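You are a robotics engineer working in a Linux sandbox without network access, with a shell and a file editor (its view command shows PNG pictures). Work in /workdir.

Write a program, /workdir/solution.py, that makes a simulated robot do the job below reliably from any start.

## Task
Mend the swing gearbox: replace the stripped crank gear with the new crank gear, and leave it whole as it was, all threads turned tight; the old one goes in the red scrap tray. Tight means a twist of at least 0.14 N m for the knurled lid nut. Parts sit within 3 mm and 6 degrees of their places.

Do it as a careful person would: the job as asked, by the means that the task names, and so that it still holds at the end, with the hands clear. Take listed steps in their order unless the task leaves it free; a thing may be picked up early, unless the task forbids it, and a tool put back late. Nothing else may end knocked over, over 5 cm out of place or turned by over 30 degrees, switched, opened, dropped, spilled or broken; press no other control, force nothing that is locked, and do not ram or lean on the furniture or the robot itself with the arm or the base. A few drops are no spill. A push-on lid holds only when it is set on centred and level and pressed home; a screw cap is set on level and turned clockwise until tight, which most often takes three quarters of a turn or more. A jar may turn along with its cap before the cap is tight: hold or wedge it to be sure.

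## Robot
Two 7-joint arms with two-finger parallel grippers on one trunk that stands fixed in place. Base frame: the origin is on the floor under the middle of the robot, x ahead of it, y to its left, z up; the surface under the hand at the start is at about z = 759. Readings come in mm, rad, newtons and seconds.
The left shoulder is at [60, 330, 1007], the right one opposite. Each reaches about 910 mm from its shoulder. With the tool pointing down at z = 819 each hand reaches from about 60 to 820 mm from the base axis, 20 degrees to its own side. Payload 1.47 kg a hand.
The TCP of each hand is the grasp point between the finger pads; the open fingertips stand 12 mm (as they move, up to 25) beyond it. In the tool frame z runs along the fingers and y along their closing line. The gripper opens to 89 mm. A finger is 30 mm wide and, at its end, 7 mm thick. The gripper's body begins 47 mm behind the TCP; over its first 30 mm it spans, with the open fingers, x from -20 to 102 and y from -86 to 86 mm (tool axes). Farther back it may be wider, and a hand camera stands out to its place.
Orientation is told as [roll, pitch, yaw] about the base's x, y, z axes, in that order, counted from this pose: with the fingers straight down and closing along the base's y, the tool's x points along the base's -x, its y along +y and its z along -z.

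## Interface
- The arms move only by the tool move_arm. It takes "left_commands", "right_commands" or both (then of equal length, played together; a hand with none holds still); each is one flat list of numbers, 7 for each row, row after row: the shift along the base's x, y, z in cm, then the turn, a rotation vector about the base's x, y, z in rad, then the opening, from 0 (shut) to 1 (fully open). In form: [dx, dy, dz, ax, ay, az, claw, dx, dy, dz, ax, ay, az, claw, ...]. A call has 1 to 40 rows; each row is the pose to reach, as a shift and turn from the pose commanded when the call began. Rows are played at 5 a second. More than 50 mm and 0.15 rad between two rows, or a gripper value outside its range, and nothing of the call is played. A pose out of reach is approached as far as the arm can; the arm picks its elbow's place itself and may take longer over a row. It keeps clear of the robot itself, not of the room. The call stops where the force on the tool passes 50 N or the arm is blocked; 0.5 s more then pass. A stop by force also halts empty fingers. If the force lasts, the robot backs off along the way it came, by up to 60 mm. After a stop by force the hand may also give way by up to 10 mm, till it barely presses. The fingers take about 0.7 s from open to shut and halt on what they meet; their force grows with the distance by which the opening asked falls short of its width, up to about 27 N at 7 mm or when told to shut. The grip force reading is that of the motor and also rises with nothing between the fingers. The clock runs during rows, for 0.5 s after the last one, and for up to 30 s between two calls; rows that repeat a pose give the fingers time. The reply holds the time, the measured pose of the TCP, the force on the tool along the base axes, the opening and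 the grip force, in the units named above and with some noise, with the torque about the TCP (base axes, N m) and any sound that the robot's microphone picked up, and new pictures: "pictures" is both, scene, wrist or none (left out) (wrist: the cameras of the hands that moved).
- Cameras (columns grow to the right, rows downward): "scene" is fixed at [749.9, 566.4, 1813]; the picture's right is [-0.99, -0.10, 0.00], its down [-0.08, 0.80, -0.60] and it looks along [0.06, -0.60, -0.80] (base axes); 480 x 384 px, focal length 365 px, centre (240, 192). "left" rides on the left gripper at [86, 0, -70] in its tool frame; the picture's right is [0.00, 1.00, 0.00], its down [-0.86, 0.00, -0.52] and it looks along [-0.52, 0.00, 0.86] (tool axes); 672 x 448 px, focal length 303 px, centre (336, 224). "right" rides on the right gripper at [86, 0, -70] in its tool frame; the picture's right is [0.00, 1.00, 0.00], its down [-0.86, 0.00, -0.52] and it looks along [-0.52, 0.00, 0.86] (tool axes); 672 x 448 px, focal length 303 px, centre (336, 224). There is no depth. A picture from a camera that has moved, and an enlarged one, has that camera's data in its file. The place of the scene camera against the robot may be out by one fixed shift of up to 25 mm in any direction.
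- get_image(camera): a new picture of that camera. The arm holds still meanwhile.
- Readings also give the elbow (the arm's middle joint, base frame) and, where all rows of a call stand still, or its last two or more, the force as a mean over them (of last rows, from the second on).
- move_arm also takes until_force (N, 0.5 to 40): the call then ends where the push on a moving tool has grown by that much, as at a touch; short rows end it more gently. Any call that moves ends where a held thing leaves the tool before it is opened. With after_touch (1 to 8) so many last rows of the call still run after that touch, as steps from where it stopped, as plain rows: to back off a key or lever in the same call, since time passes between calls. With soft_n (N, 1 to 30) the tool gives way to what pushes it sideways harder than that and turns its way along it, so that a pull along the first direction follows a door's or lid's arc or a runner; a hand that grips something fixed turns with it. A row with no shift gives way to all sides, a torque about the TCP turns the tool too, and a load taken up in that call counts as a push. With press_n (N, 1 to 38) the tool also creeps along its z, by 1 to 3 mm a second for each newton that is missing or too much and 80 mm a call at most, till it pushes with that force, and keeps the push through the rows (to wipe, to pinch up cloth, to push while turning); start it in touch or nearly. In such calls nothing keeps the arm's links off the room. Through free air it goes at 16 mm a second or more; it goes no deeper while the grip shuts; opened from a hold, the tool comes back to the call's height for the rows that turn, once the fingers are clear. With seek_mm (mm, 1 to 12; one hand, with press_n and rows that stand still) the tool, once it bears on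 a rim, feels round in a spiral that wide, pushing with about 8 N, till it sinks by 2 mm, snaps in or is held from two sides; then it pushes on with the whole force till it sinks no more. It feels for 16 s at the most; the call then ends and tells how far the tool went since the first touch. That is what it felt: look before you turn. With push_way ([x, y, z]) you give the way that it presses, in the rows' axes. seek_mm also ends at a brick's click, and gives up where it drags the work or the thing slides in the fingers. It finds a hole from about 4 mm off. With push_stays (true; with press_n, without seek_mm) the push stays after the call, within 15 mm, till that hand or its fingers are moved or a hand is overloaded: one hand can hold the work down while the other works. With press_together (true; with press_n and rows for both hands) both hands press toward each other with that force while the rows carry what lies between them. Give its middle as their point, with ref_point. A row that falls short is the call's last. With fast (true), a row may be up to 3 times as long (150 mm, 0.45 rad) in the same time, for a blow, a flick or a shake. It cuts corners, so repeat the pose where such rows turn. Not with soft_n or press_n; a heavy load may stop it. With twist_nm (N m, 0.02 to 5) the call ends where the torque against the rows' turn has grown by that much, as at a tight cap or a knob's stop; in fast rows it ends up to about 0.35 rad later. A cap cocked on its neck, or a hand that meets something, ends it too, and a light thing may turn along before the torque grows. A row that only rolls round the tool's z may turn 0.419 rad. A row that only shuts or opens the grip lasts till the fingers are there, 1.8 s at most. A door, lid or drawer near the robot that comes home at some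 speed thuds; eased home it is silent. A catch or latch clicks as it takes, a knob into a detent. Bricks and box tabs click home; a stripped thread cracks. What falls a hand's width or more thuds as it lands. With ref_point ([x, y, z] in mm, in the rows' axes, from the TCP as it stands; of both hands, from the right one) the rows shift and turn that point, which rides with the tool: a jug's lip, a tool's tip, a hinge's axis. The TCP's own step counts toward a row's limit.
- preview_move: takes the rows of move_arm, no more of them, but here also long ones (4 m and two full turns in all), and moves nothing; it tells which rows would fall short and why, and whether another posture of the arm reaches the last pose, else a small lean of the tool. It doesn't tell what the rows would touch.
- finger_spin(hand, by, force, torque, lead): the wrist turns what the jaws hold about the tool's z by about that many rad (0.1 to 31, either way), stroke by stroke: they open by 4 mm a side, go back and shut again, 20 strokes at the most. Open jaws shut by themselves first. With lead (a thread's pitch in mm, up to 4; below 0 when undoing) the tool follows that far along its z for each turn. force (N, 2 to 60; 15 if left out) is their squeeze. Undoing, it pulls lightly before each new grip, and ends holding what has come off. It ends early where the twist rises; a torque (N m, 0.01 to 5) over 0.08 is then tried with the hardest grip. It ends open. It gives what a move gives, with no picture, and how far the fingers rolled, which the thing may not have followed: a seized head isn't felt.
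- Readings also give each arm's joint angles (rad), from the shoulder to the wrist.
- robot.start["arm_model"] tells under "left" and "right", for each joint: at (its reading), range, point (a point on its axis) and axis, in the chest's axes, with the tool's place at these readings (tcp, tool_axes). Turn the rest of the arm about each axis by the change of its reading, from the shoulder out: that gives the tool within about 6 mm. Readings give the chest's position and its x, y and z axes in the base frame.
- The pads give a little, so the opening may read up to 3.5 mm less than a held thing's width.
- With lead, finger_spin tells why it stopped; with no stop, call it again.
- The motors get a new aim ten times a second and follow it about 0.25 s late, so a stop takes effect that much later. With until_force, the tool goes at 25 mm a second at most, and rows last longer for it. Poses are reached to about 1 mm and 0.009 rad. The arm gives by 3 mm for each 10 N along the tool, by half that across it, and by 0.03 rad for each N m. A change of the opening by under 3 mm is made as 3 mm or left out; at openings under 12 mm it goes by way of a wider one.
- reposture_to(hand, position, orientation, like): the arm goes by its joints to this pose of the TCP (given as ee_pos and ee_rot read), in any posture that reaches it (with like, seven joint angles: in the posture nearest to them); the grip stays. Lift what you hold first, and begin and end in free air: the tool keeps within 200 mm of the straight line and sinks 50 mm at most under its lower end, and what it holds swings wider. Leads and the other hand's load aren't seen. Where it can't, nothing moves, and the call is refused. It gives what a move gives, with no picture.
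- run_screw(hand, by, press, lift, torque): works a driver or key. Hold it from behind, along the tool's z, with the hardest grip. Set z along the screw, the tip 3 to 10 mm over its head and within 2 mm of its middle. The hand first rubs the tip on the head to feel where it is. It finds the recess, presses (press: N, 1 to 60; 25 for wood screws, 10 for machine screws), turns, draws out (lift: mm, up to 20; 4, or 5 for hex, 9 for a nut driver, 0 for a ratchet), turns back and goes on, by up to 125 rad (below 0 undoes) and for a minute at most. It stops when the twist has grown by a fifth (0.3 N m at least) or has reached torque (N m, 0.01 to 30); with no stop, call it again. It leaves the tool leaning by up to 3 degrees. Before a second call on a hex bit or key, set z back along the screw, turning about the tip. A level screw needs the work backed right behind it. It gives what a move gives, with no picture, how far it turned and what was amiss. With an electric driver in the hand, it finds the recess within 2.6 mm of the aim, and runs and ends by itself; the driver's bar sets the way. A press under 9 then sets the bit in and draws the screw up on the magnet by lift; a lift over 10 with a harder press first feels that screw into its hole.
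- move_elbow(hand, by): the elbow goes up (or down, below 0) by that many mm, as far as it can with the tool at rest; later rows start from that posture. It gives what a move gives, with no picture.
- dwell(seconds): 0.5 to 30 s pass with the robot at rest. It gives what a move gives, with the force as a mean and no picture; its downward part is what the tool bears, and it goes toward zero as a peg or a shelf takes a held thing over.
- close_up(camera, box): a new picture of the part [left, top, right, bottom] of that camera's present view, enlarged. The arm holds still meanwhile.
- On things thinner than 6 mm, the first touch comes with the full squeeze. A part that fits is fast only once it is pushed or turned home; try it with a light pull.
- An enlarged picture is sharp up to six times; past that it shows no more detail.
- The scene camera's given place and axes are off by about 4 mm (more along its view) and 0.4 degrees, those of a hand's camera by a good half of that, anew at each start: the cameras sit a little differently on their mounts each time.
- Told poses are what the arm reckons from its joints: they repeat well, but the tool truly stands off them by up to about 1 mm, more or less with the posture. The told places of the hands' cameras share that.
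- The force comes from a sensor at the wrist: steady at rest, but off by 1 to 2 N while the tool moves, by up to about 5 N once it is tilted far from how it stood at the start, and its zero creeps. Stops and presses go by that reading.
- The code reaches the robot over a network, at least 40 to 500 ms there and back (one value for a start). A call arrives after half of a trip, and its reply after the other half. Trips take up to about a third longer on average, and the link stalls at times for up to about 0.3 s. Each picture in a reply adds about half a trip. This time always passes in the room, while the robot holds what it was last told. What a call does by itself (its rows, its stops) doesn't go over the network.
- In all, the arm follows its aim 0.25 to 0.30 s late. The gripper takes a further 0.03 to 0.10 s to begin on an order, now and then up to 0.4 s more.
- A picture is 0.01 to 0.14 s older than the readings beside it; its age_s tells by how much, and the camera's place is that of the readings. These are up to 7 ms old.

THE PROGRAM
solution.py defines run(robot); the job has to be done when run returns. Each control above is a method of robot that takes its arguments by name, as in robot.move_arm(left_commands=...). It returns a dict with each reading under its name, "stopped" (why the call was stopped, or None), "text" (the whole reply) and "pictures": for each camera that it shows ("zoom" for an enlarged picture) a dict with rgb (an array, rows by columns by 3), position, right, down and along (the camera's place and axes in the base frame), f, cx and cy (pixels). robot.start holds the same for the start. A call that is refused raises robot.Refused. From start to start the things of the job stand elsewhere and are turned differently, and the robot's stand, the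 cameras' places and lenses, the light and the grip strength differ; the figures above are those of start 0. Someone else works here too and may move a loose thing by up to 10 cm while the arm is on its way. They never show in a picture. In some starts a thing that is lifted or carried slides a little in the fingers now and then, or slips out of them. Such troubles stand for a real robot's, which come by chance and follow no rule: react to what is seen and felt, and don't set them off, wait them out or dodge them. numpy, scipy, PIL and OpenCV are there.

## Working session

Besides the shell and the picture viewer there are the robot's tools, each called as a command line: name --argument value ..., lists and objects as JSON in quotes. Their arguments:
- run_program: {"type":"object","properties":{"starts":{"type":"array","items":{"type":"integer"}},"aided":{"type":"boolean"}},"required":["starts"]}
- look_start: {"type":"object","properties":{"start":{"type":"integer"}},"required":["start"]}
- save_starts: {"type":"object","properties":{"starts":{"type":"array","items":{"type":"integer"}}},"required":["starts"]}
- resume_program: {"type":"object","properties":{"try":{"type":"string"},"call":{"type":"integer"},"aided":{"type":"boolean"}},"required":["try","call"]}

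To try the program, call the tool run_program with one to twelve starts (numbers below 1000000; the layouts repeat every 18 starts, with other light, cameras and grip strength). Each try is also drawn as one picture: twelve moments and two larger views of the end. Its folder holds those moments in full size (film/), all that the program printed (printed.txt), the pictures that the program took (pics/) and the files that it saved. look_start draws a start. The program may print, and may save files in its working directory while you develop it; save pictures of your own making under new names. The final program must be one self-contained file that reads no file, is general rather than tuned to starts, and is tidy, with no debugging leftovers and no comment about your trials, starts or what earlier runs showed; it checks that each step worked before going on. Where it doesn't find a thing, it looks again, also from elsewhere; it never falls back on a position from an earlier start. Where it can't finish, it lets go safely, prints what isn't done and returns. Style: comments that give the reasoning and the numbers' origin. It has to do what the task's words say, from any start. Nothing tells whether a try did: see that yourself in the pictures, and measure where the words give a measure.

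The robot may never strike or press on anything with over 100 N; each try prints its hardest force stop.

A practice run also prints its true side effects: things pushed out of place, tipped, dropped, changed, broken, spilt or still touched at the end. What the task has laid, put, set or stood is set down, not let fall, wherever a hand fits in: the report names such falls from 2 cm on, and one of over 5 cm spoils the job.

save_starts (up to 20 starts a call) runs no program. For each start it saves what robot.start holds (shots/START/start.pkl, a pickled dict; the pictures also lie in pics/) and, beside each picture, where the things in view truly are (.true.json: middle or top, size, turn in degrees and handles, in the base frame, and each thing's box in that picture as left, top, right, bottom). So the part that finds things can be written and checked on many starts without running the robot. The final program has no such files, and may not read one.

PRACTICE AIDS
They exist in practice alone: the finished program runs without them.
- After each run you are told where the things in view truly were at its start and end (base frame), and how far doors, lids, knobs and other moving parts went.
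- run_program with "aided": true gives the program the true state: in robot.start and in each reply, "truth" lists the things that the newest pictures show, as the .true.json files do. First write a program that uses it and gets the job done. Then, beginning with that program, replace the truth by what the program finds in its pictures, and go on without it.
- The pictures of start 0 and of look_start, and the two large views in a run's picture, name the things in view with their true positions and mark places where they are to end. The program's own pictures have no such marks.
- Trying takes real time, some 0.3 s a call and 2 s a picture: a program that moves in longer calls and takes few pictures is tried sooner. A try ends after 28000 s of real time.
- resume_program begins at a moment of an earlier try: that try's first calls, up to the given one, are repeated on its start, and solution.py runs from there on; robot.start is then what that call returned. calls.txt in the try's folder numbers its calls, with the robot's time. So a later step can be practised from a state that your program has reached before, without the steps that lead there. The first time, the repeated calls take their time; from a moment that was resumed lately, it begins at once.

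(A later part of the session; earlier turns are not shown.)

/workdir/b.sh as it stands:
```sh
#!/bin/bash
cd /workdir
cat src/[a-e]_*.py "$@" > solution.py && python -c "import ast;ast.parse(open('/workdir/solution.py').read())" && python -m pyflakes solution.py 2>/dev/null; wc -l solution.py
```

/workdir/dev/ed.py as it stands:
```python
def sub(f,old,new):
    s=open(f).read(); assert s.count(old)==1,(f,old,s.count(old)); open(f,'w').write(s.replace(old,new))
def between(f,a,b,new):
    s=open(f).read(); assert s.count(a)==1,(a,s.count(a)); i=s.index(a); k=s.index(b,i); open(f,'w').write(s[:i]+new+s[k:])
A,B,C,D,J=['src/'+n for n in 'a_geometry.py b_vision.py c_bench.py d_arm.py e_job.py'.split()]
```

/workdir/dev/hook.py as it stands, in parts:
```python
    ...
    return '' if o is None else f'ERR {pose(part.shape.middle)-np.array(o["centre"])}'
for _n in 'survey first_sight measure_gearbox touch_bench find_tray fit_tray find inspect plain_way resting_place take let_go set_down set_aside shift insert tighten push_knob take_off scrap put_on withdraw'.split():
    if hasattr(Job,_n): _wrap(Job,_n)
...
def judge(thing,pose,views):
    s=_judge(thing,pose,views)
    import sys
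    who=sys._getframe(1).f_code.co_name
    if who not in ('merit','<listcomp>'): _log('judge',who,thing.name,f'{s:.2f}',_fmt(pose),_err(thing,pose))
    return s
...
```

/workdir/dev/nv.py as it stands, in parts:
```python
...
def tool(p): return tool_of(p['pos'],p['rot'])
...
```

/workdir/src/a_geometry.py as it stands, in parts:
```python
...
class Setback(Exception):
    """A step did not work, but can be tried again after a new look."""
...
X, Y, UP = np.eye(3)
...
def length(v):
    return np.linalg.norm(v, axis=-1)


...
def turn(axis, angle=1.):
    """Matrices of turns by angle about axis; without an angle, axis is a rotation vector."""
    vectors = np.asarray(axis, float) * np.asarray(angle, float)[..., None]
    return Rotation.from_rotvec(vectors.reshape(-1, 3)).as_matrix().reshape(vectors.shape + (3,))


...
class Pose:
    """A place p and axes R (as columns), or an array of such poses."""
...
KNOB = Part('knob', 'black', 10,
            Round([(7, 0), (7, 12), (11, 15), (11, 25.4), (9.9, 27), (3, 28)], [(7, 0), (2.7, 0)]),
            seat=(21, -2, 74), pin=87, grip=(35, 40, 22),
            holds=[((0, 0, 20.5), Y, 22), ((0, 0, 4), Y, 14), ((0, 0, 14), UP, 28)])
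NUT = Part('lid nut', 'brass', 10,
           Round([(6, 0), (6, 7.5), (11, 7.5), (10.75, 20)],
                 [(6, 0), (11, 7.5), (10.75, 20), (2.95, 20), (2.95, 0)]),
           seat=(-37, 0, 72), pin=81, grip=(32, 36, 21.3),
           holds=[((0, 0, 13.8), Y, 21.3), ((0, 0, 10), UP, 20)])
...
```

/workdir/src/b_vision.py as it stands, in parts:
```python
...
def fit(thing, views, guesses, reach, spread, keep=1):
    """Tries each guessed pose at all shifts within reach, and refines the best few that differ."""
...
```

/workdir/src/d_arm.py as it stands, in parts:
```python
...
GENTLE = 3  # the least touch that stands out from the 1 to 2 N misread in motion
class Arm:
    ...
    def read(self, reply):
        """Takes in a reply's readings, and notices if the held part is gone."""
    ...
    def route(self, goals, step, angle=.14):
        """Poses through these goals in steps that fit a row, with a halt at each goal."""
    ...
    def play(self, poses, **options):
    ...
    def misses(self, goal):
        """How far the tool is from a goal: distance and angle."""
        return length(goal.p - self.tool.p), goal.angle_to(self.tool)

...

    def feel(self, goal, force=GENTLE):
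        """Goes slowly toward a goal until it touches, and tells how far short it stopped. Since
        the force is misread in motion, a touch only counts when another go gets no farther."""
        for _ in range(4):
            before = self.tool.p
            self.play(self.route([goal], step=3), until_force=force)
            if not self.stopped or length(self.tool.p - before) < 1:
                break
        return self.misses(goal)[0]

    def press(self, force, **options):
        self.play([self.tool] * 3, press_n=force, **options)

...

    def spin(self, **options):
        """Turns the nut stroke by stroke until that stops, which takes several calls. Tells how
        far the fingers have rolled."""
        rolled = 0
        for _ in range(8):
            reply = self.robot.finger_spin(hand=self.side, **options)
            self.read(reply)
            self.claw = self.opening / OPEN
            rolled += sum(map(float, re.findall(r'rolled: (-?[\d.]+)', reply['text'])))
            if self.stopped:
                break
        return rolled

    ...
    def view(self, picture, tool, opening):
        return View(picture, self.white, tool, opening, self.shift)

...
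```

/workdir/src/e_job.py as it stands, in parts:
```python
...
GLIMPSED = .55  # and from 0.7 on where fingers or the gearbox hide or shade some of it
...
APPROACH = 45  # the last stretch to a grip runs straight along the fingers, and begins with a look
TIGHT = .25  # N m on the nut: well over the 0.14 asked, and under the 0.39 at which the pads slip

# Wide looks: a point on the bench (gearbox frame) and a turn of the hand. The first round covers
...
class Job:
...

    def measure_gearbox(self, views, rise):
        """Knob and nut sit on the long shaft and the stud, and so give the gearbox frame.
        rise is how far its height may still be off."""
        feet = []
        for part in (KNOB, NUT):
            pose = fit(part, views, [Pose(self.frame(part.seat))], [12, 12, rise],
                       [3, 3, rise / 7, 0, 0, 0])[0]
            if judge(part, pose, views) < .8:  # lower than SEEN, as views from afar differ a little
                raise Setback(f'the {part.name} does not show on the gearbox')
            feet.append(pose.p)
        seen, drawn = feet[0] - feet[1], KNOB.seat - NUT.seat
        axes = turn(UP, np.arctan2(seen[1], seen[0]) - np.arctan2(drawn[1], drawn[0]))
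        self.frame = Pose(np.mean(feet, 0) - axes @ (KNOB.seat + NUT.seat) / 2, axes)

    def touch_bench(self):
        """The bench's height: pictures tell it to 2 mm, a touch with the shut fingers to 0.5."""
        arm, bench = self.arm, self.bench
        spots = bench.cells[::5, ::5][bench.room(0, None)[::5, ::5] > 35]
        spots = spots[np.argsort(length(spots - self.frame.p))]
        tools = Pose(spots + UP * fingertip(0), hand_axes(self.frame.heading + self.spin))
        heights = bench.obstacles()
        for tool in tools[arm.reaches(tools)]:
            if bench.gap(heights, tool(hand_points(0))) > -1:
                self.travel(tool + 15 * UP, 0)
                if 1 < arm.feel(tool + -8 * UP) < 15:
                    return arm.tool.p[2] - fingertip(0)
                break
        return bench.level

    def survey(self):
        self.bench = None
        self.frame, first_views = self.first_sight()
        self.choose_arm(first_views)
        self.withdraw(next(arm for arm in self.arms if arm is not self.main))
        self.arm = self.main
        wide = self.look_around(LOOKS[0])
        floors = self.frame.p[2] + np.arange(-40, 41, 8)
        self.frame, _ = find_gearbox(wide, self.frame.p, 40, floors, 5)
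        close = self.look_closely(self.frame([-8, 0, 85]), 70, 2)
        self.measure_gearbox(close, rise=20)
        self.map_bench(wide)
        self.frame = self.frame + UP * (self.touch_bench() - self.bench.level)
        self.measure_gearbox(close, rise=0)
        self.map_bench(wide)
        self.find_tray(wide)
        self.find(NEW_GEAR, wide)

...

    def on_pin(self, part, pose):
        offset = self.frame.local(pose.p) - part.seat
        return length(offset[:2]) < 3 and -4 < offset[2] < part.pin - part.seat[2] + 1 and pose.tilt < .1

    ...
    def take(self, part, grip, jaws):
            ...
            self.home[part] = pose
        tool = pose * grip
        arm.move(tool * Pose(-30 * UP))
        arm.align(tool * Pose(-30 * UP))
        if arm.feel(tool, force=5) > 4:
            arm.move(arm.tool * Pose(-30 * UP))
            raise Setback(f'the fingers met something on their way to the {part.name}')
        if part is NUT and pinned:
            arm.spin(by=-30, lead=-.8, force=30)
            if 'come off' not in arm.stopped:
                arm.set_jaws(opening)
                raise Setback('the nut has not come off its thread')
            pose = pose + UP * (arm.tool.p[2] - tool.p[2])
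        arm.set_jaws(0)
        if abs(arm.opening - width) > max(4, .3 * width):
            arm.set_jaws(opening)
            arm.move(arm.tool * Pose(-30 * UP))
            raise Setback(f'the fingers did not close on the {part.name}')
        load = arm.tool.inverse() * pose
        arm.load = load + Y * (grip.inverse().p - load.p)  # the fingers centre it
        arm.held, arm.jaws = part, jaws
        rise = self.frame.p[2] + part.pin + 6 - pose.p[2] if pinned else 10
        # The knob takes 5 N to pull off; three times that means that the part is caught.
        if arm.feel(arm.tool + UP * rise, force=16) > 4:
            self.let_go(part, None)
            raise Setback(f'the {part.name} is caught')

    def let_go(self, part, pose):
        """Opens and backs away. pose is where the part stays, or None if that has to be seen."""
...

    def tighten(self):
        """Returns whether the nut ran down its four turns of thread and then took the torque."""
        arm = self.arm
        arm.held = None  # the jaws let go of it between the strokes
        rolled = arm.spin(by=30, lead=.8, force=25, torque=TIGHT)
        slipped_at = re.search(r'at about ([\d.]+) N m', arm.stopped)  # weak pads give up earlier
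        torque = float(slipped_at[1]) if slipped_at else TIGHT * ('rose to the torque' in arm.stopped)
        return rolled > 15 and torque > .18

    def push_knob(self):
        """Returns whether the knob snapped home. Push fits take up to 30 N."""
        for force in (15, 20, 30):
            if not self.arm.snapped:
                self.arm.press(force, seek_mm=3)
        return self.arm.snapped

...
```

```bash
cd /workdir && cat > solution.py <<'E'
import numpy as np
def show(tag,r):
    print(tag,r['left_ee_pos'],r['left_ft_force'],r['left_moment'],r['left_width'],[x[:120] for x in r.get('text','').split('\n') if x and not x.startswith(('left_','right_','chest','clock','left joints','right joints'))],[(o['centre'][2],o['yaw']) for o in r.get('truth',[]) if 'knob' in o['name']])
def run(robot):
    r=robot.move_arm(left_commands=[0,0,.45,0,0,0,0]*3); show('up',r)
    for w in ([0,0,.05],[0,0,.05],[0,0,-.14],[0,0,-.06],[0,0,.1],[.02,0,0],[-.04,0,0],[.02,.02,0],[0,-.04,0],[0,.02,0]):
        r=robot.move_arm(left_commands=[0,0,0,*w,0]*3); show(w,r)
E
```

```text
(no output)
```

resume_program --try "044_start62" --call 44 --aided true

```text
start 62: the program ran to its end; ended at 144 s after 11 calls; force stops 0; side effects: swing knob is still touched; picture: runs/051_start62/film.png
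truly, at the start (base frame, mm): new crank gear middle [699.0, 95.0, 772.0], turned -138.0 degrees; gearbox lid middle [610.0, -42.0, 823.0], turned -90.0 degrees; knurled lid nut middle [610.0, -5.0, 841.0], turned -90.0 degrees; swing knob middle [608.0, -63.0, 847.0], turned -90.0 degrees; swing scrap top [586.0, 112.0, 763.0], turned 53.0 degrees; red scrap tray middle [586.0, 112.0, 771.0], turned 53.0 degrees
truly, at the end (base frame, mm): new crank gear middle [699.0, 95.0, 772.0], turned -138.0 degrees; gearbox lid middle [610.0, -42.0, 823.0], turned -90.0 degrees; knurled lid nut middle [610.0, -5.0, 841.0], turned -90.0 degrees; swing knob middle [608.0, -63.0, 847.0], turned -90.0 degrees; swing scrap top [586.0, 112.0, 763.0], turned 53.0 degrees; red scrap tray middle [586.0, 112.0, 771.0], turned 53.0 degrees; bare end shield middle [980.0, -50.0, 771.0], turned -90.0 degrees; bare end shield middle [980.0, 60.0, 771.0], turned -70.0 degrees; new ball bearing middle [970.0, 150.0, 762.0], turned -90.0 degrees; press ram middle [1015.0, -215.0, 923.0], slid to -0.0 (shut 0.0, open 44.0)
truly, parts that move: press ram slides from 0 (shut) to 44 (open) mm: -0 at the start, -0 to -0 on the way, -0 at the end
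up [608.5, -61.9, 870.4] [2.3, -1.7, -4.9] [-0.02, -0.15, -0.02] 21.9 [] [(847.0, -91.0)]
[0, 0, 0.05] [608.5, -61.9, 870.4] [2.0, -1.9, -5.2] [-0.02, -0.16, -0.01] 21.9 [] [(847.0, -88.0)]
[0, 0, 0.05] [608.5, -62.0, 870.4] [1.9, -1.9, -5.3] [-0.02, -0.18, -0.01] 21.9 [] [(847.0, -85.0)]
[0, 0, -0.14] [608.5, -61.9, 870.4] [2.3, -1.4, -5.9] [-0.01, -0.13, 0.01] 21.9 [] [(847.0, -92.0)]
[0, 0, -0.06] [608.6, -62.0, 870.4] [2.3, -1.7, -5.7] [-0.01, -0.09, 0.0] 21.9 [] [(847.0, -95.0)]
[0, 0, 0.1] [608.6, -62.0, 870.4] [1.1, -0.9, -8.5] [-0.02, -0.09, -0.03] 21.9 [] [(847.0, -90.0)]
[0.02, 0, 0] [608.6, -62.3, 870.4] [-0.1, -1.2, -10.9] [-0.01, -0.07, -0.01] 21.9 [] [(847.0, -90.0)]
[-0.04, 0, 0] [608.7, -61.5, 870.3] [-0.7, 0.1, -11.0] [0.05, -0.07, -0.02] 21.9 [] [(847.0, -90.0)]
[0.02, 0.02, 0] [609.0, -62.1, 870.5] [-0.6, -0.7, -11.5] [0.01, -0.22, -0.02] 21.9 [] [(847.0, -90.0)]
[0, -0.04, 0] [608.1, -61.9, 870.2] [-2.7, -1.2, -10.7] [0.0, 0.15, 0.01] 21.9 [] [(847.0, -90.0)]
[0, 0.02, 0] [608.4, -61.9, 870.2] [-1.2, -0.6, -11.5] [0.05, -0.18, 0.01] 21.9 [] [(847.0, -90.0)]
```

```bash
cd /workdir && cat > solution.py <<'E'
import numpy as np
def show(tag,r):
    print(tag,r['left_ee_pos'],r['left_ft_force'],r['left_moment'],r['left_width'],[x[:120] for x in r.get('text','').split('\n') if x and not x.startswith(('left_','right_','chest','clock','left joints','right joints'))],[(o['centre'][2],o['yaw']) for o in r.get('truth',[]) if 'knob' in o['name']])
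def run(robot):
    r=robot.move_arm(left_commands=[0,0,0,0,0,0,.45]*3)
    r=robot.move_arm(left_commands=sum([[0,0,-.02*i,0,0,-.39*i,.45] for i in range(1,5)],[]))
    r=robot.move_arm(left_commands=[0,0,0,0,0,0,0]*3); show('shut',r)
    def pull():
        for i in range(4):
            r=robot.move_arm(left_commands=[0,0,.15,0,0,0,0]*3); show('up',r)
        r=robot.move_arm(left_commands=[0,0,-.6,0,0,0,0]*3); show('down',r)
    pull()
    for i in range(5):
        r=robot.move_arm(left_commands=[0,0,0,0,0,.12,0]*3); show('turn',r)
    pull()
E
```

```text
(no output)
```

resume_program --try "044_start62" --call 44 --aided true

```text
start 62: the program ran to its end; ended at 155 s after 18 calls; force stops 0; side effects: swing knob is still touched; picture: runs/052_start62/film.png
truly, at the start (base frame, mm): new crank gear middle [699.0, 95.0, 772.0], turned -138.0 degrees; gearbox lid middle [610.0, -42.0, 823.0], turned -90.0 degrees; knurled lid nut middle [610.0, -5.0, 841.0], turned -90.0 degrees; swing knob middle [608.0, -63.0, 847.0], turned -90.0 degrees; swing scrap top [586.0, 112.0, 763.0], turned 53.0 degrees; red scrap tray middle [586.0, 112.0, 771.0], turned 53.0 degrees
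truly, at the end (base frame, mm): new crank gear middle [699.0, 95.0, 772.0], turned -138.0 degrees; gearbox lid middle [610.0, -42.0, 823.0], turned -90.0 degrees; knurled lid nut middle [610.0, -5.0, 841.0], turned -90.0 degrees; swing knob middle [608.0, -63.0, 847.0], turned -64.0 degrees; swing scrap top [586.0, 112.0, 763.0], turned 53.0 degrees; red scrap tray middle [586.0, 112.0, 771.0], turned 53.0 degrees; bare end shield middle [980.0, -50.0, 771.0], turned -90.0 degrees; bare end shield middle [980.0, 60.0, 771.0], turned -70.0 degrees; new ball bearing middle [970.0, 150.0, 762.0], turned -90.0 degrees; press ram middle [1015.0, -215.0, 923.0], slid to -0.0 (shut 0.0, open 44.0)
truly, parts that move: press ram slides from 0 (shut) to 44 (open) mm: -0 at the start, -0 to -0 on the way, -0 at the end
shut [608.4, -62.9, 869.5] [0.2, -2.5, 0.1] [-0.03, -0.07, 0.0] 21.9 [] [(847.0, -92.0)]
up [608.5, -62.9, 869.5] [-2.3, -1.9, -1.6] [-0.03, -0.04, 0.01] 21.9 [] [(847.0, -92.0)]
up [608.5, -62.9, 869.5] [0.2, -3.9, -3.7] [-0.1, -0.06, 0.02] 21.9 [] [(847.0, -92.0)]
up [608.5, -62.9, 869.5] [-0.5, -3.0, -5.4] [-0.1, -0.07, -0.01] 21.9 [] [(847.0, -92.0)]
up [608.5, -62.9, 869.5] [2.0, -5.4, -7.6] [-0.11, -0.11, -0.01] 21.9 [] [(847.0, -92.0)]
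down [608.5, -62.9, 869.5] [-1.8, -2.5, 0.3] [-0.03, 0.0, 0.01] 21.9 [] [(847.0, -92.0)]
turn [608.8, -62.9, 869.5] [-3.3, -1.5, 1.2] [0.0, -0.01, -0.02] 21.9 [] [(847.0, -86.0)]
turn [608.9, -62.8, 869.6] [-0.5, -2.6, 0.8] [-0.14, -0.07, -0.02] 21.6 [] [(847.0, -81.0)]
turn [608.7, -62.8, 869.6] [0.1, -3.3, 0.7] [-0.12, -0.05, 0.0] 21.6 [] [(847.0, -76.0)]
turn [608.9, -62.6, 869.6] [-1.1, -3.4, 1.4] [-0.02, -0.03, -0.01] 21.6 [] [(847.0, -70.0)]
turn [609.0, -62.5, 869.5] [0.7, -2.6, 1.4] [-0.07, -0.07, -0.03] 21.6 [] [(847.0, -64.0)]
up [609.1, -62.5, 869.5] [0.0, -1.3, -1.6] [-0.03, -0.07, -0.01] 21.6 [] [(847.0, -64.0)]
up [609.1, -62.6, 869.5] [0.0, -0.8, -4.5] [-0.02, -0.06, -0.01] 21.6 [] [(847.0, -64.0)]
up [609.1, -62.6, 869.5] [0.7, -1.3, -9.8] [-0.07, -0.13, 0.0] 21.6 [] [(847.0, -64.0)]
up [609.0, -62.5, 869.6] [2.1, -2.7, -12.5] [-0.1, -0.15, -0.01] 21.6 [] [(847.0, -64.0)]
down [609.1, -62.6, 869.6] [-3.2, 1.3, 0.3] [0.03, -0.01, 0.01] 21.6 [] [(847.0, -64.0)]
```

```bash
cd /workdir && cat > /tmp/e.py <<'E'
exec(open('dev/ed.py').read())
between(D,'    def feel(self','    def press(','''    def feel(self, goal, force=GENTLE):
        """Goes slowly toward a goal until it touches, and tells how far short it stopped. Since the
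        force is misread in motion, a touch only counts when a firmer go gets no farther."""
        for firmer in (0, 4, 4, 4):
            before = self.tool.p
            self.play(self.route([goal], step=3), until_force=force + firmer)
            if not self.stopped or (firmer and length(self.tool.p - before) < 1):
                break
        return self.misses(goal)[0]

''')
between(J,'    def measure_gearbox(','    def touch_bench','''    def set_frame(self, knob, nut):
        """The feet of knob and nut sit on the long shaft and the stud, and so give the frame."""
        seen, drawn = knob - nut, KNOB.seat - NUT.seat
        axes = turn(UP, np.arctan2(seen[1], seen[0]) - np.arctan2(drawn[1], drawn[0]))
        self.frame = Pose((knob + nut) / 2 - axes @ (KNOB.seat + NUT.seat) / 2, axes)

    def foot_of(self, part, views, rise):
        """Where a part on top of the gearbox stands. rise is how far the height may be off."""
        pose, = fit(part, views, [Pose(self.frame(part.seat))], [12, 12, rise],
                    [3, 3, rise / 7, 0, 0, 0])
        if judge(part, pose, views) < GLIMPSED:
            raise Setback(f'the {part.name} does not show on the gearbox')
        return pose.p

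    def measure_gearbox(self, views):
        """With the height known, each view places knob and nut by itself. What is left of the
        camera's error, 1 to 2 mm, turns with the hand and so can be told from their true places."""
        feet = np.array([[self.foot_of(part, [view], 0) for part in (KNOB, NUT)] for view in views])
        axes = np.array([view.tool.R[:, :2] for view in views])
        means = feet.mean(1)
        error = np.linalg.lstsq(np.vstack(axes - axes.mean(0)), np.ravel(means - means.mean(0)))[0]
        self.arm.shift = self.arm.shift - [*error, 0]
        self.set_frame(*(feet.mean(0) - axes.mean(0) @ error))

''')
sub(J,'''        self.measure_gearbox(close, rise=20)
''','''        self.set_frame(*(self.foot_of(part, close, 20) for part in (KNOB, NUT)))
''')
sub(J,'self.measure_gearbox(close, rise=0)','self.measure_gearbox(close)')
sub(J,'length(offset[:2]) < 3 and','length(offset[:2]) < 6 and')
sub(J,'''    def on_pin(self, part, pose):
''','''    def on_pin(self, part, pose):
        """Beside its pin, even the slim end of the nut would stand 8.5 mm off."""
''')
sub(J,'arm.spin(by=-30, lead=-.8, force=30)','arm.spin(by=-30, lead=-PITCH, force=60)')
between(J,'''        rise = self.frame.p[2] + part.pin + 6''','''            self.let_go(part, None)
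            raise Setback(f'the {part.name} is caught')''','''        rise, pull = self.frame.p[2] + part.pin + 6 - pose.p[2] if pinned else 10, 12
        if part is KNOB and pinned:  # a push fit holds with up to 30 N, and the arm gives under that
            rise, pull = rise + 15, 35
        if arm.feel(arm.tool + UP * rise, pull) > 4:
''')
between(J,'    def tighten(self):','    def push_knob','''    def tighten(self):
        """Returns whether the nut ran down its four turns of thread and then took the torque."""
        arm = self.arm
        arm.held = None  # the jaws let go of it between the strokes
        rolled = arm.spin(by=30, lead=PITCH, force=30, torque=TIGHT)
        if 'rose to the torque' not in arm.stopped:
            return False
        # A little more for safety, as far as the pads hold: they slip at 0.2 to 0.4 N m.
        arm.spin(calls=1, by=6, force=60, torque=1.4 * TIGHT)
        return rolled > 15

''')
sub(J,'''TIGHT = .25  # N m on the nut: well over the 0.14 asked, and under the 0.39 at which the pads slip
''','''TIGHT = .18  # N m on the nut: the 0.14 asked, and 0.04 for the error of the wrist's reading
PITCH = .8  # of its M5 thread
''')
sub(D,'''    def spin(self, **options):''','''    def spin(self, calls=4, **options):''')
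sub(D,'for _ in range(8):\n            reply = self.robot.finger_spin','for _ in range(calls):\n            reply = self.robot.finger_spin')
sub(J,'for force in (15, 20, 30):','for force in (15, 25, 35):')
E
python /tmp/e.py && sed -i "s/measure_gearbox touch_bench/measure_gearbox set_frame touch_bench/" dev/hook.py && ./b.sh dev/hook.py && python -c "import numpy; print(numpy.__version__)"
```

```text
1800 solution.py
2.3.5
```

run_program --starts '[62]' --aided true

```text
start 62: the program ran to its end; ended at 709 s after 211 calls; force stops 0; side effects: none; picture: runs/053_start62/film.png
truly, at the start (base frame, mm): new crank gear middle [699.0, 95.0, 772.0], turned -138.0 degrees; gearbox lid middle [610.0, -42.0, 823.0], turned -90.0 degrees; knurled lid nut middle [610.0, -5.0, 841.0], turned -90.0 degrees; swing knob middle [608.0, -63.0, 847.0], turned -90.0 degrees; swing scrap top [586.0, 112.0, 763.0], turned 53.0 degrees; red scrap tray middle [586.0, 112.0, 771.0], turned 53.0 degrees
truly, at the end (base frame, mm): new crank gear middle [608.0, -36.0, 812.0], turned -152.0 degrees; worm wheel middle [608.0, -63.0, 812.0], turned -104.0 degrees; gearbox lid middle [610.0, -42.0, 823.0], turned -90.0 degrees; knurled lid nut middle [610.0, -5.0, 841.0], turned -40.0 degrees; swing knob middle [608.0, -63.0, 847.0], turned -60.0 degrees; stripped crank gear middle [589.0, 115.0, 776.0], turned -90.0 degrees; swing scrap top [586.0, 112.0, 763.0], turned 53.0 degrees
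truly, parts that move: press ram slides from 0 (shut) to 44 (open) mm: -0 at the start, -0 to -0 on the way, -0 at the end
fit the worm wheel: the worm wheel is not where it was; trying again
The gearbox is mended.
calls 211 clock 709.1 cpu 42
```

```bash
cd /workdir && L=runs/053_start62/log.txt; grep -E "foot_of|set_frame|touch_bench|until_force': (35|39)|'by': |press_n" $L | sed -E 's/ j \[[^]]*\]//; s/ +/ /g; s/; the commanded[^]]*//' | cut -c1-250; grep -A5 "> touch_bench" $L | sed -E 's/ j \[[^]]*\]//; s/ +/ /g; s/; the commanded[^]]*//'| cut -c1-160; grep "judge inspect" $L | sed -E 's/ +/ /g' | cut -c1-120
```

```text
 judge foot_of knob 1.20 <[608.6 -61.4 834.6] hd 0 tilt 0.0> ERR [0.63 1.59 1.61]
 judge foot_of lid nut 1.31 <[610.5 -4.2 832.7] hd 0 tilt 0.0> ERR [0.46 0.76 1.73]
 > set_frame [608.63 -61.41 834.61] [610.46 -4.24 832.73] 
 > touch_bench 
 < touch_bench 759.30 0.1s 
 judge foot_of knob 1.59 <[608.2 -63.7 833.3] hd 0 tilt 0.0> ERR [ 0.19 -0.65 0.3 ]
 judge foot_of lid nut 1.58 <[610. -5. 831.3] hd 0 tilt 0.0> ERR [0.04 0.04 0.3 ]
 judge foot_of knob 1.82 <[608. -61.2 833.3] hd 0 tilt 0.0> ERR [-0.02 1.77 0.3 ]
 judge foot_of lid nut 1.50 <[610.3 -3. 831.3] hd 0 tilt 0.0> ERR [0.28 1.95 0.3 ]
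 judge foot_of knob 1.88 <[610.5 -62.4 833.3] hd 0 tilt 0.0> ERR [2.47 0.59 0.3 ]
 judge foot_of lid nut 1.70 <[612.1 -4. 831.3] hd 0 tilt 0.0> ERR [2.07 1.03 0.3 ]
 > set_frame [608.88 -62.42 833.3 ] [610.79 -3.99 831.3 ] 
 #31 t94.6 l 13r <[608.3 -62. 902.2] yaw -90 lean 0> F [-0.4 0.1 0. ] w 21.9 e 162 {'until_force': 35} ['heard: pop']
 #42 t178.8 l 0r <[610.1 -5.5 865.1] yaw -40 lean 1> F [-0.4 0. 0. ] w 32.5 e 184 {'by': -30, 'lead': -0.8, 'force': 60} ['fingers rolled: -13.439', 'strokes: 5']
 #43 t240.5 l 0r <[609.7 -4.9 872.1] yaw -40 lean 0> F [-0.4 -0.3 -0.5] w 21.2 e 188 {'by': -30, 'lead': -0.8, 'force': 60} ['fingers rolled: -12.566', 'strokes: 5', 'stopped: it has come off its thread and is still held']
 #114 t377.0 l 3r <[608. -34.9 836.5] yaw -90 lean 0> F [-0.4 -0.2 0.8] w 13.9 e 169 {'press_n': 6, 'seek_mm': 3} ['the left tool went since the first touch: [-0.4, 0.1, -19.0]', 'stopped in row 3 (left hand): it sank and bears again, or is held from
 #186 t580.9 l 0r <[610.2 -5.2 862.9] yaw -30 lean 0> F [-0.4 0. 0. ] w 33.7 e 173 {'by': 30, 'lead': 0.8, 'force': 30, 'torque': 0.18} ['fingers rolled: 20.944', 'strokes: 7']
 #187 t615.2 l 0r <[609.7 -4.9 860.7] yaw 113 lean 0> F [-0.6 -0.2 0.1] w 33.2 e 189 {'by': 30, 'lead': 0.8, 'force': 30, 'torque': 0.18} ['fingers rolled: 4.503', 'strokes: 4', 'stopped: the twist at the wrist rose to the torque asked for']
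 #188 t658.3 l 0r <[612.2 -4.7 860.8] yaw 3 lean 0> F [-0.7 -0.2 0.3] w 32.8 e 177 {'by': 6, 'force': 60, 'torque': 0.252} ['fingers rolled: 6.004', 'strokes: 6']
 #206 t700.1 l 3r <[607.3 -61.2 868.1] yaw -90 lean 2> F [ 0. -0.9 0.8] w 21.6 e 169 {'press_n': 15, 'seek_mm': 3} ['the left tool went since the first touch: [-1.1, 0.8, -1.3]', 'heard: snap', 'stopped in row 3 (left hand): it sank and bears again, 
 > touch_bench 
 #14 t42.0 l 38r <[530.6 -70.3 799.9] yaw -90 lean 0> F [-0.3 0. -0.2] w 0.0 e 189 
 #15 t43.7 l 9r <[530.5 -70.5 791.6] yaw -90 lean 0> F [-1.1 0.3 -0.1] w 0.0 e 186 {'until_force': 3} ["stopped in row 5 (left hand): the force on the tool chan
 #16 t45.7 l 6r <[530.5 -72.4 783.6] yaw -90 lean 0> F [-2.3 -0.4 0.7] w 0.0 e 183 {'until_force': 7} ["stopped in row 5 (left hand): the force on the tool chan
 #17 t47.2 l 4r <[530.1 -71.3 783.6] yaw -90 lean 0> F [-1.2 0. 0.7] w 0.0 e 183 {'until_force': 7} ["stopped in row 4 (left hand): the force on the tool change
 #18 t48.7 l 4r <[530.1 -71.3 783.6] yaw -90 lean 0> F [-0.8 0.3 0.4] w 0.0 e 183 {'until_force': 7} ["stopped in row 4 (left hand): the force on the tool chang
 judge inspect knob 1.81 <[608.8 -62.4 833.3] hd -90 tilt 0.0> ERR [0.79 0.56 0.3 ]
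 judge inspect lid nut 1.33 <[610.9 -4.2 831.3] hd -90 tilt 0.0> ERR [0.93 0.81 0.3 ]
 judge inspect lid 1.50 <[610.7 -40.5 815.3] hd -90 tilt 0.0> ERR [0.7 1.49 0.3 ]
 judge inspect worm wheel 1.27 <[608.8 -61.9 799.3] hd -90 tilt 0.0> ERR [0.84 1.08 0.3 ]
 judge inspect stripped crank gear 1.60 <[609. -34.9 799.3] hd -90 tilt 0.0> ERR [0.98 1.14 0.3 ]
 judge inspect stripped crank gear 1.79 <[590.3 116.9 763.3] hd -90 tilt 0.0> ERR [1.27 1.85 0.29]
 judge inspect new crank gear 1.50 <[699.7 96.4 759.3] hd -90 tilt 0.0> ERR [0.7 1.37 0.3 ]
 judge inspect new crank gear 0.77 <[610. -34.5 859.7] hd -105 tilt 1.0> ERR [1.2 1.39 0.73]
 judge inspect new crank gear 1.36 <[609. -35.8 799.7] hd -90 tilt 2.7> ERR [1.17 0.81 0.72]
 judge inspect worm wheel 0.02 <[525.8 -54.7 759.3] hd -90 tilt 0.0> ERR [ 47.79 -46.73 0.3 ]
 judge inspect worm wheel 1.78 <[478.3 -7. 759.3] hd -90 tilt 0.0> ERR [0.3 1. 0.3]
 judge inspect worm wheel 1.10 <[609.1 -62.9 860.5] hd -105 tilt 0.6> ERR [0.23 1.19 1.45]
 judge inspect worm wheel 1.25 <[608.9 -62.1 799.3] hd -90 tilt 1.4> ERR [1.04 1.17 0.29]
 judge inspect lid 1.51 <[ 510.3 -204.5 759.3] hd -90 tilt 0.0> ERR [0.27 1.51 0.3 ]
 judge inspect lid 1.26 <[611.2 -40.5 860. ] hd -91 tilt 0.5> ERR [1.27 0.52 0.03]
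 judge inspect lid 1.60 <[611.4 -41.3 814.6] hd -90 tilt 0.7> ERR [ 1.37 0.76 -0.4 ]
 judge inspect lid nut 1.37 <[522.4 14.7 759.3] hd -90 tilt 0.0> ERR [1.42 0.68 0.3 ]
 judge inspect lid nut 1.31 <[612.6 -5. 860.5] hd -29 tilt 0.7> ERR [0.68 1.07 0.47]
 judge inspect lid nut 1.33 <[610.8 -4.8 830.5] hd -90 tilt 0.4> ERR [ 0.78 0.24 -0.48]
 judge inspect knob 1.86 <[522.6 -95.1 759.3] hd -90 tilt 0.0> ERR [1.63 0.9 0.3 ]
 judge inspect knob 1.42 <[609.3 -63.8 860.2] hd -46 tilt 0.4> ERR [1.19 0.28 0.21]
 judge inspect knob 1.81 <[608.9 -62.3 833.1] hd -90 tilt 0.4> ERR [0.87 0.56 0.13]
```

```bash
cd /workdir && ls && wc -l src/*.py && cat b.sh && cat lg.sh ev.sh && ls runs | tail -5
```

```text
b.sh
dev
ev.sh
lg.sh
pics
runs
shots
solution.py
src
start0
v
  402 src/a_geometry.py
  279 src/b_vision.py
  140 src/c_bench.py
  185 src/d_arm.py
  710 src/e_job.py
 1716 total
#!/bin/bash
cd /workdir
cat src/[a-e]_*.py "$@" > solution.py && python -c "import ast;ast.parse(open('/workdir/solution.py').read())" && python -m pyflakes solution.py 2>/dev/null; wc -l solution.py
#!/bin/bash
# lg.sh dir from-pattern nlines
L=$1/log.txt; n=$(grep -nE "${2:-^> survey}" $L | sed -n ${4:-1}p | cut -d: -f1)
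tail -n +$n $L | sed -E 's/ j \[[^]]*\]//; s/; the commanded pose[^]]*//; s/the force on the tool changed by as much as was asked/TOUCH/; s/stopped in row ([0-9]+) \([a-z]+ hand\):/stop\1/; s/ +/ /2g' | grep -vE " pic |^ *< inspect|^ *> inspect" | cut -c1-200 | head -${3:-60}
#!/bin/bash
# ev.sh dir pattern nlines [nth]: events only
L=$1/log.txt; n=$(grep -nE "${2:-FORCED}" $L | sed -n ${4:-1}p | cut -d: -f1)
tail -n +$n $L | grep -vE "^ *#[0-9]+ t|^ *[<>] (inspect|plain_way|resting_place|let_go|set_aside|find)|^ *! (set_down|set_aside|put_on|take_off|scrap)" | awk '/ pic [0-9]+$/{p=p" "$NF; next}{if(p)print "pics"p; p=""; print}' | sed -E 's/^ +//; s/ +/ /g' | cut -c1-170 | head -${3:-40}
049_start61
050_start61
051_start62
052_start62
053_start62
```

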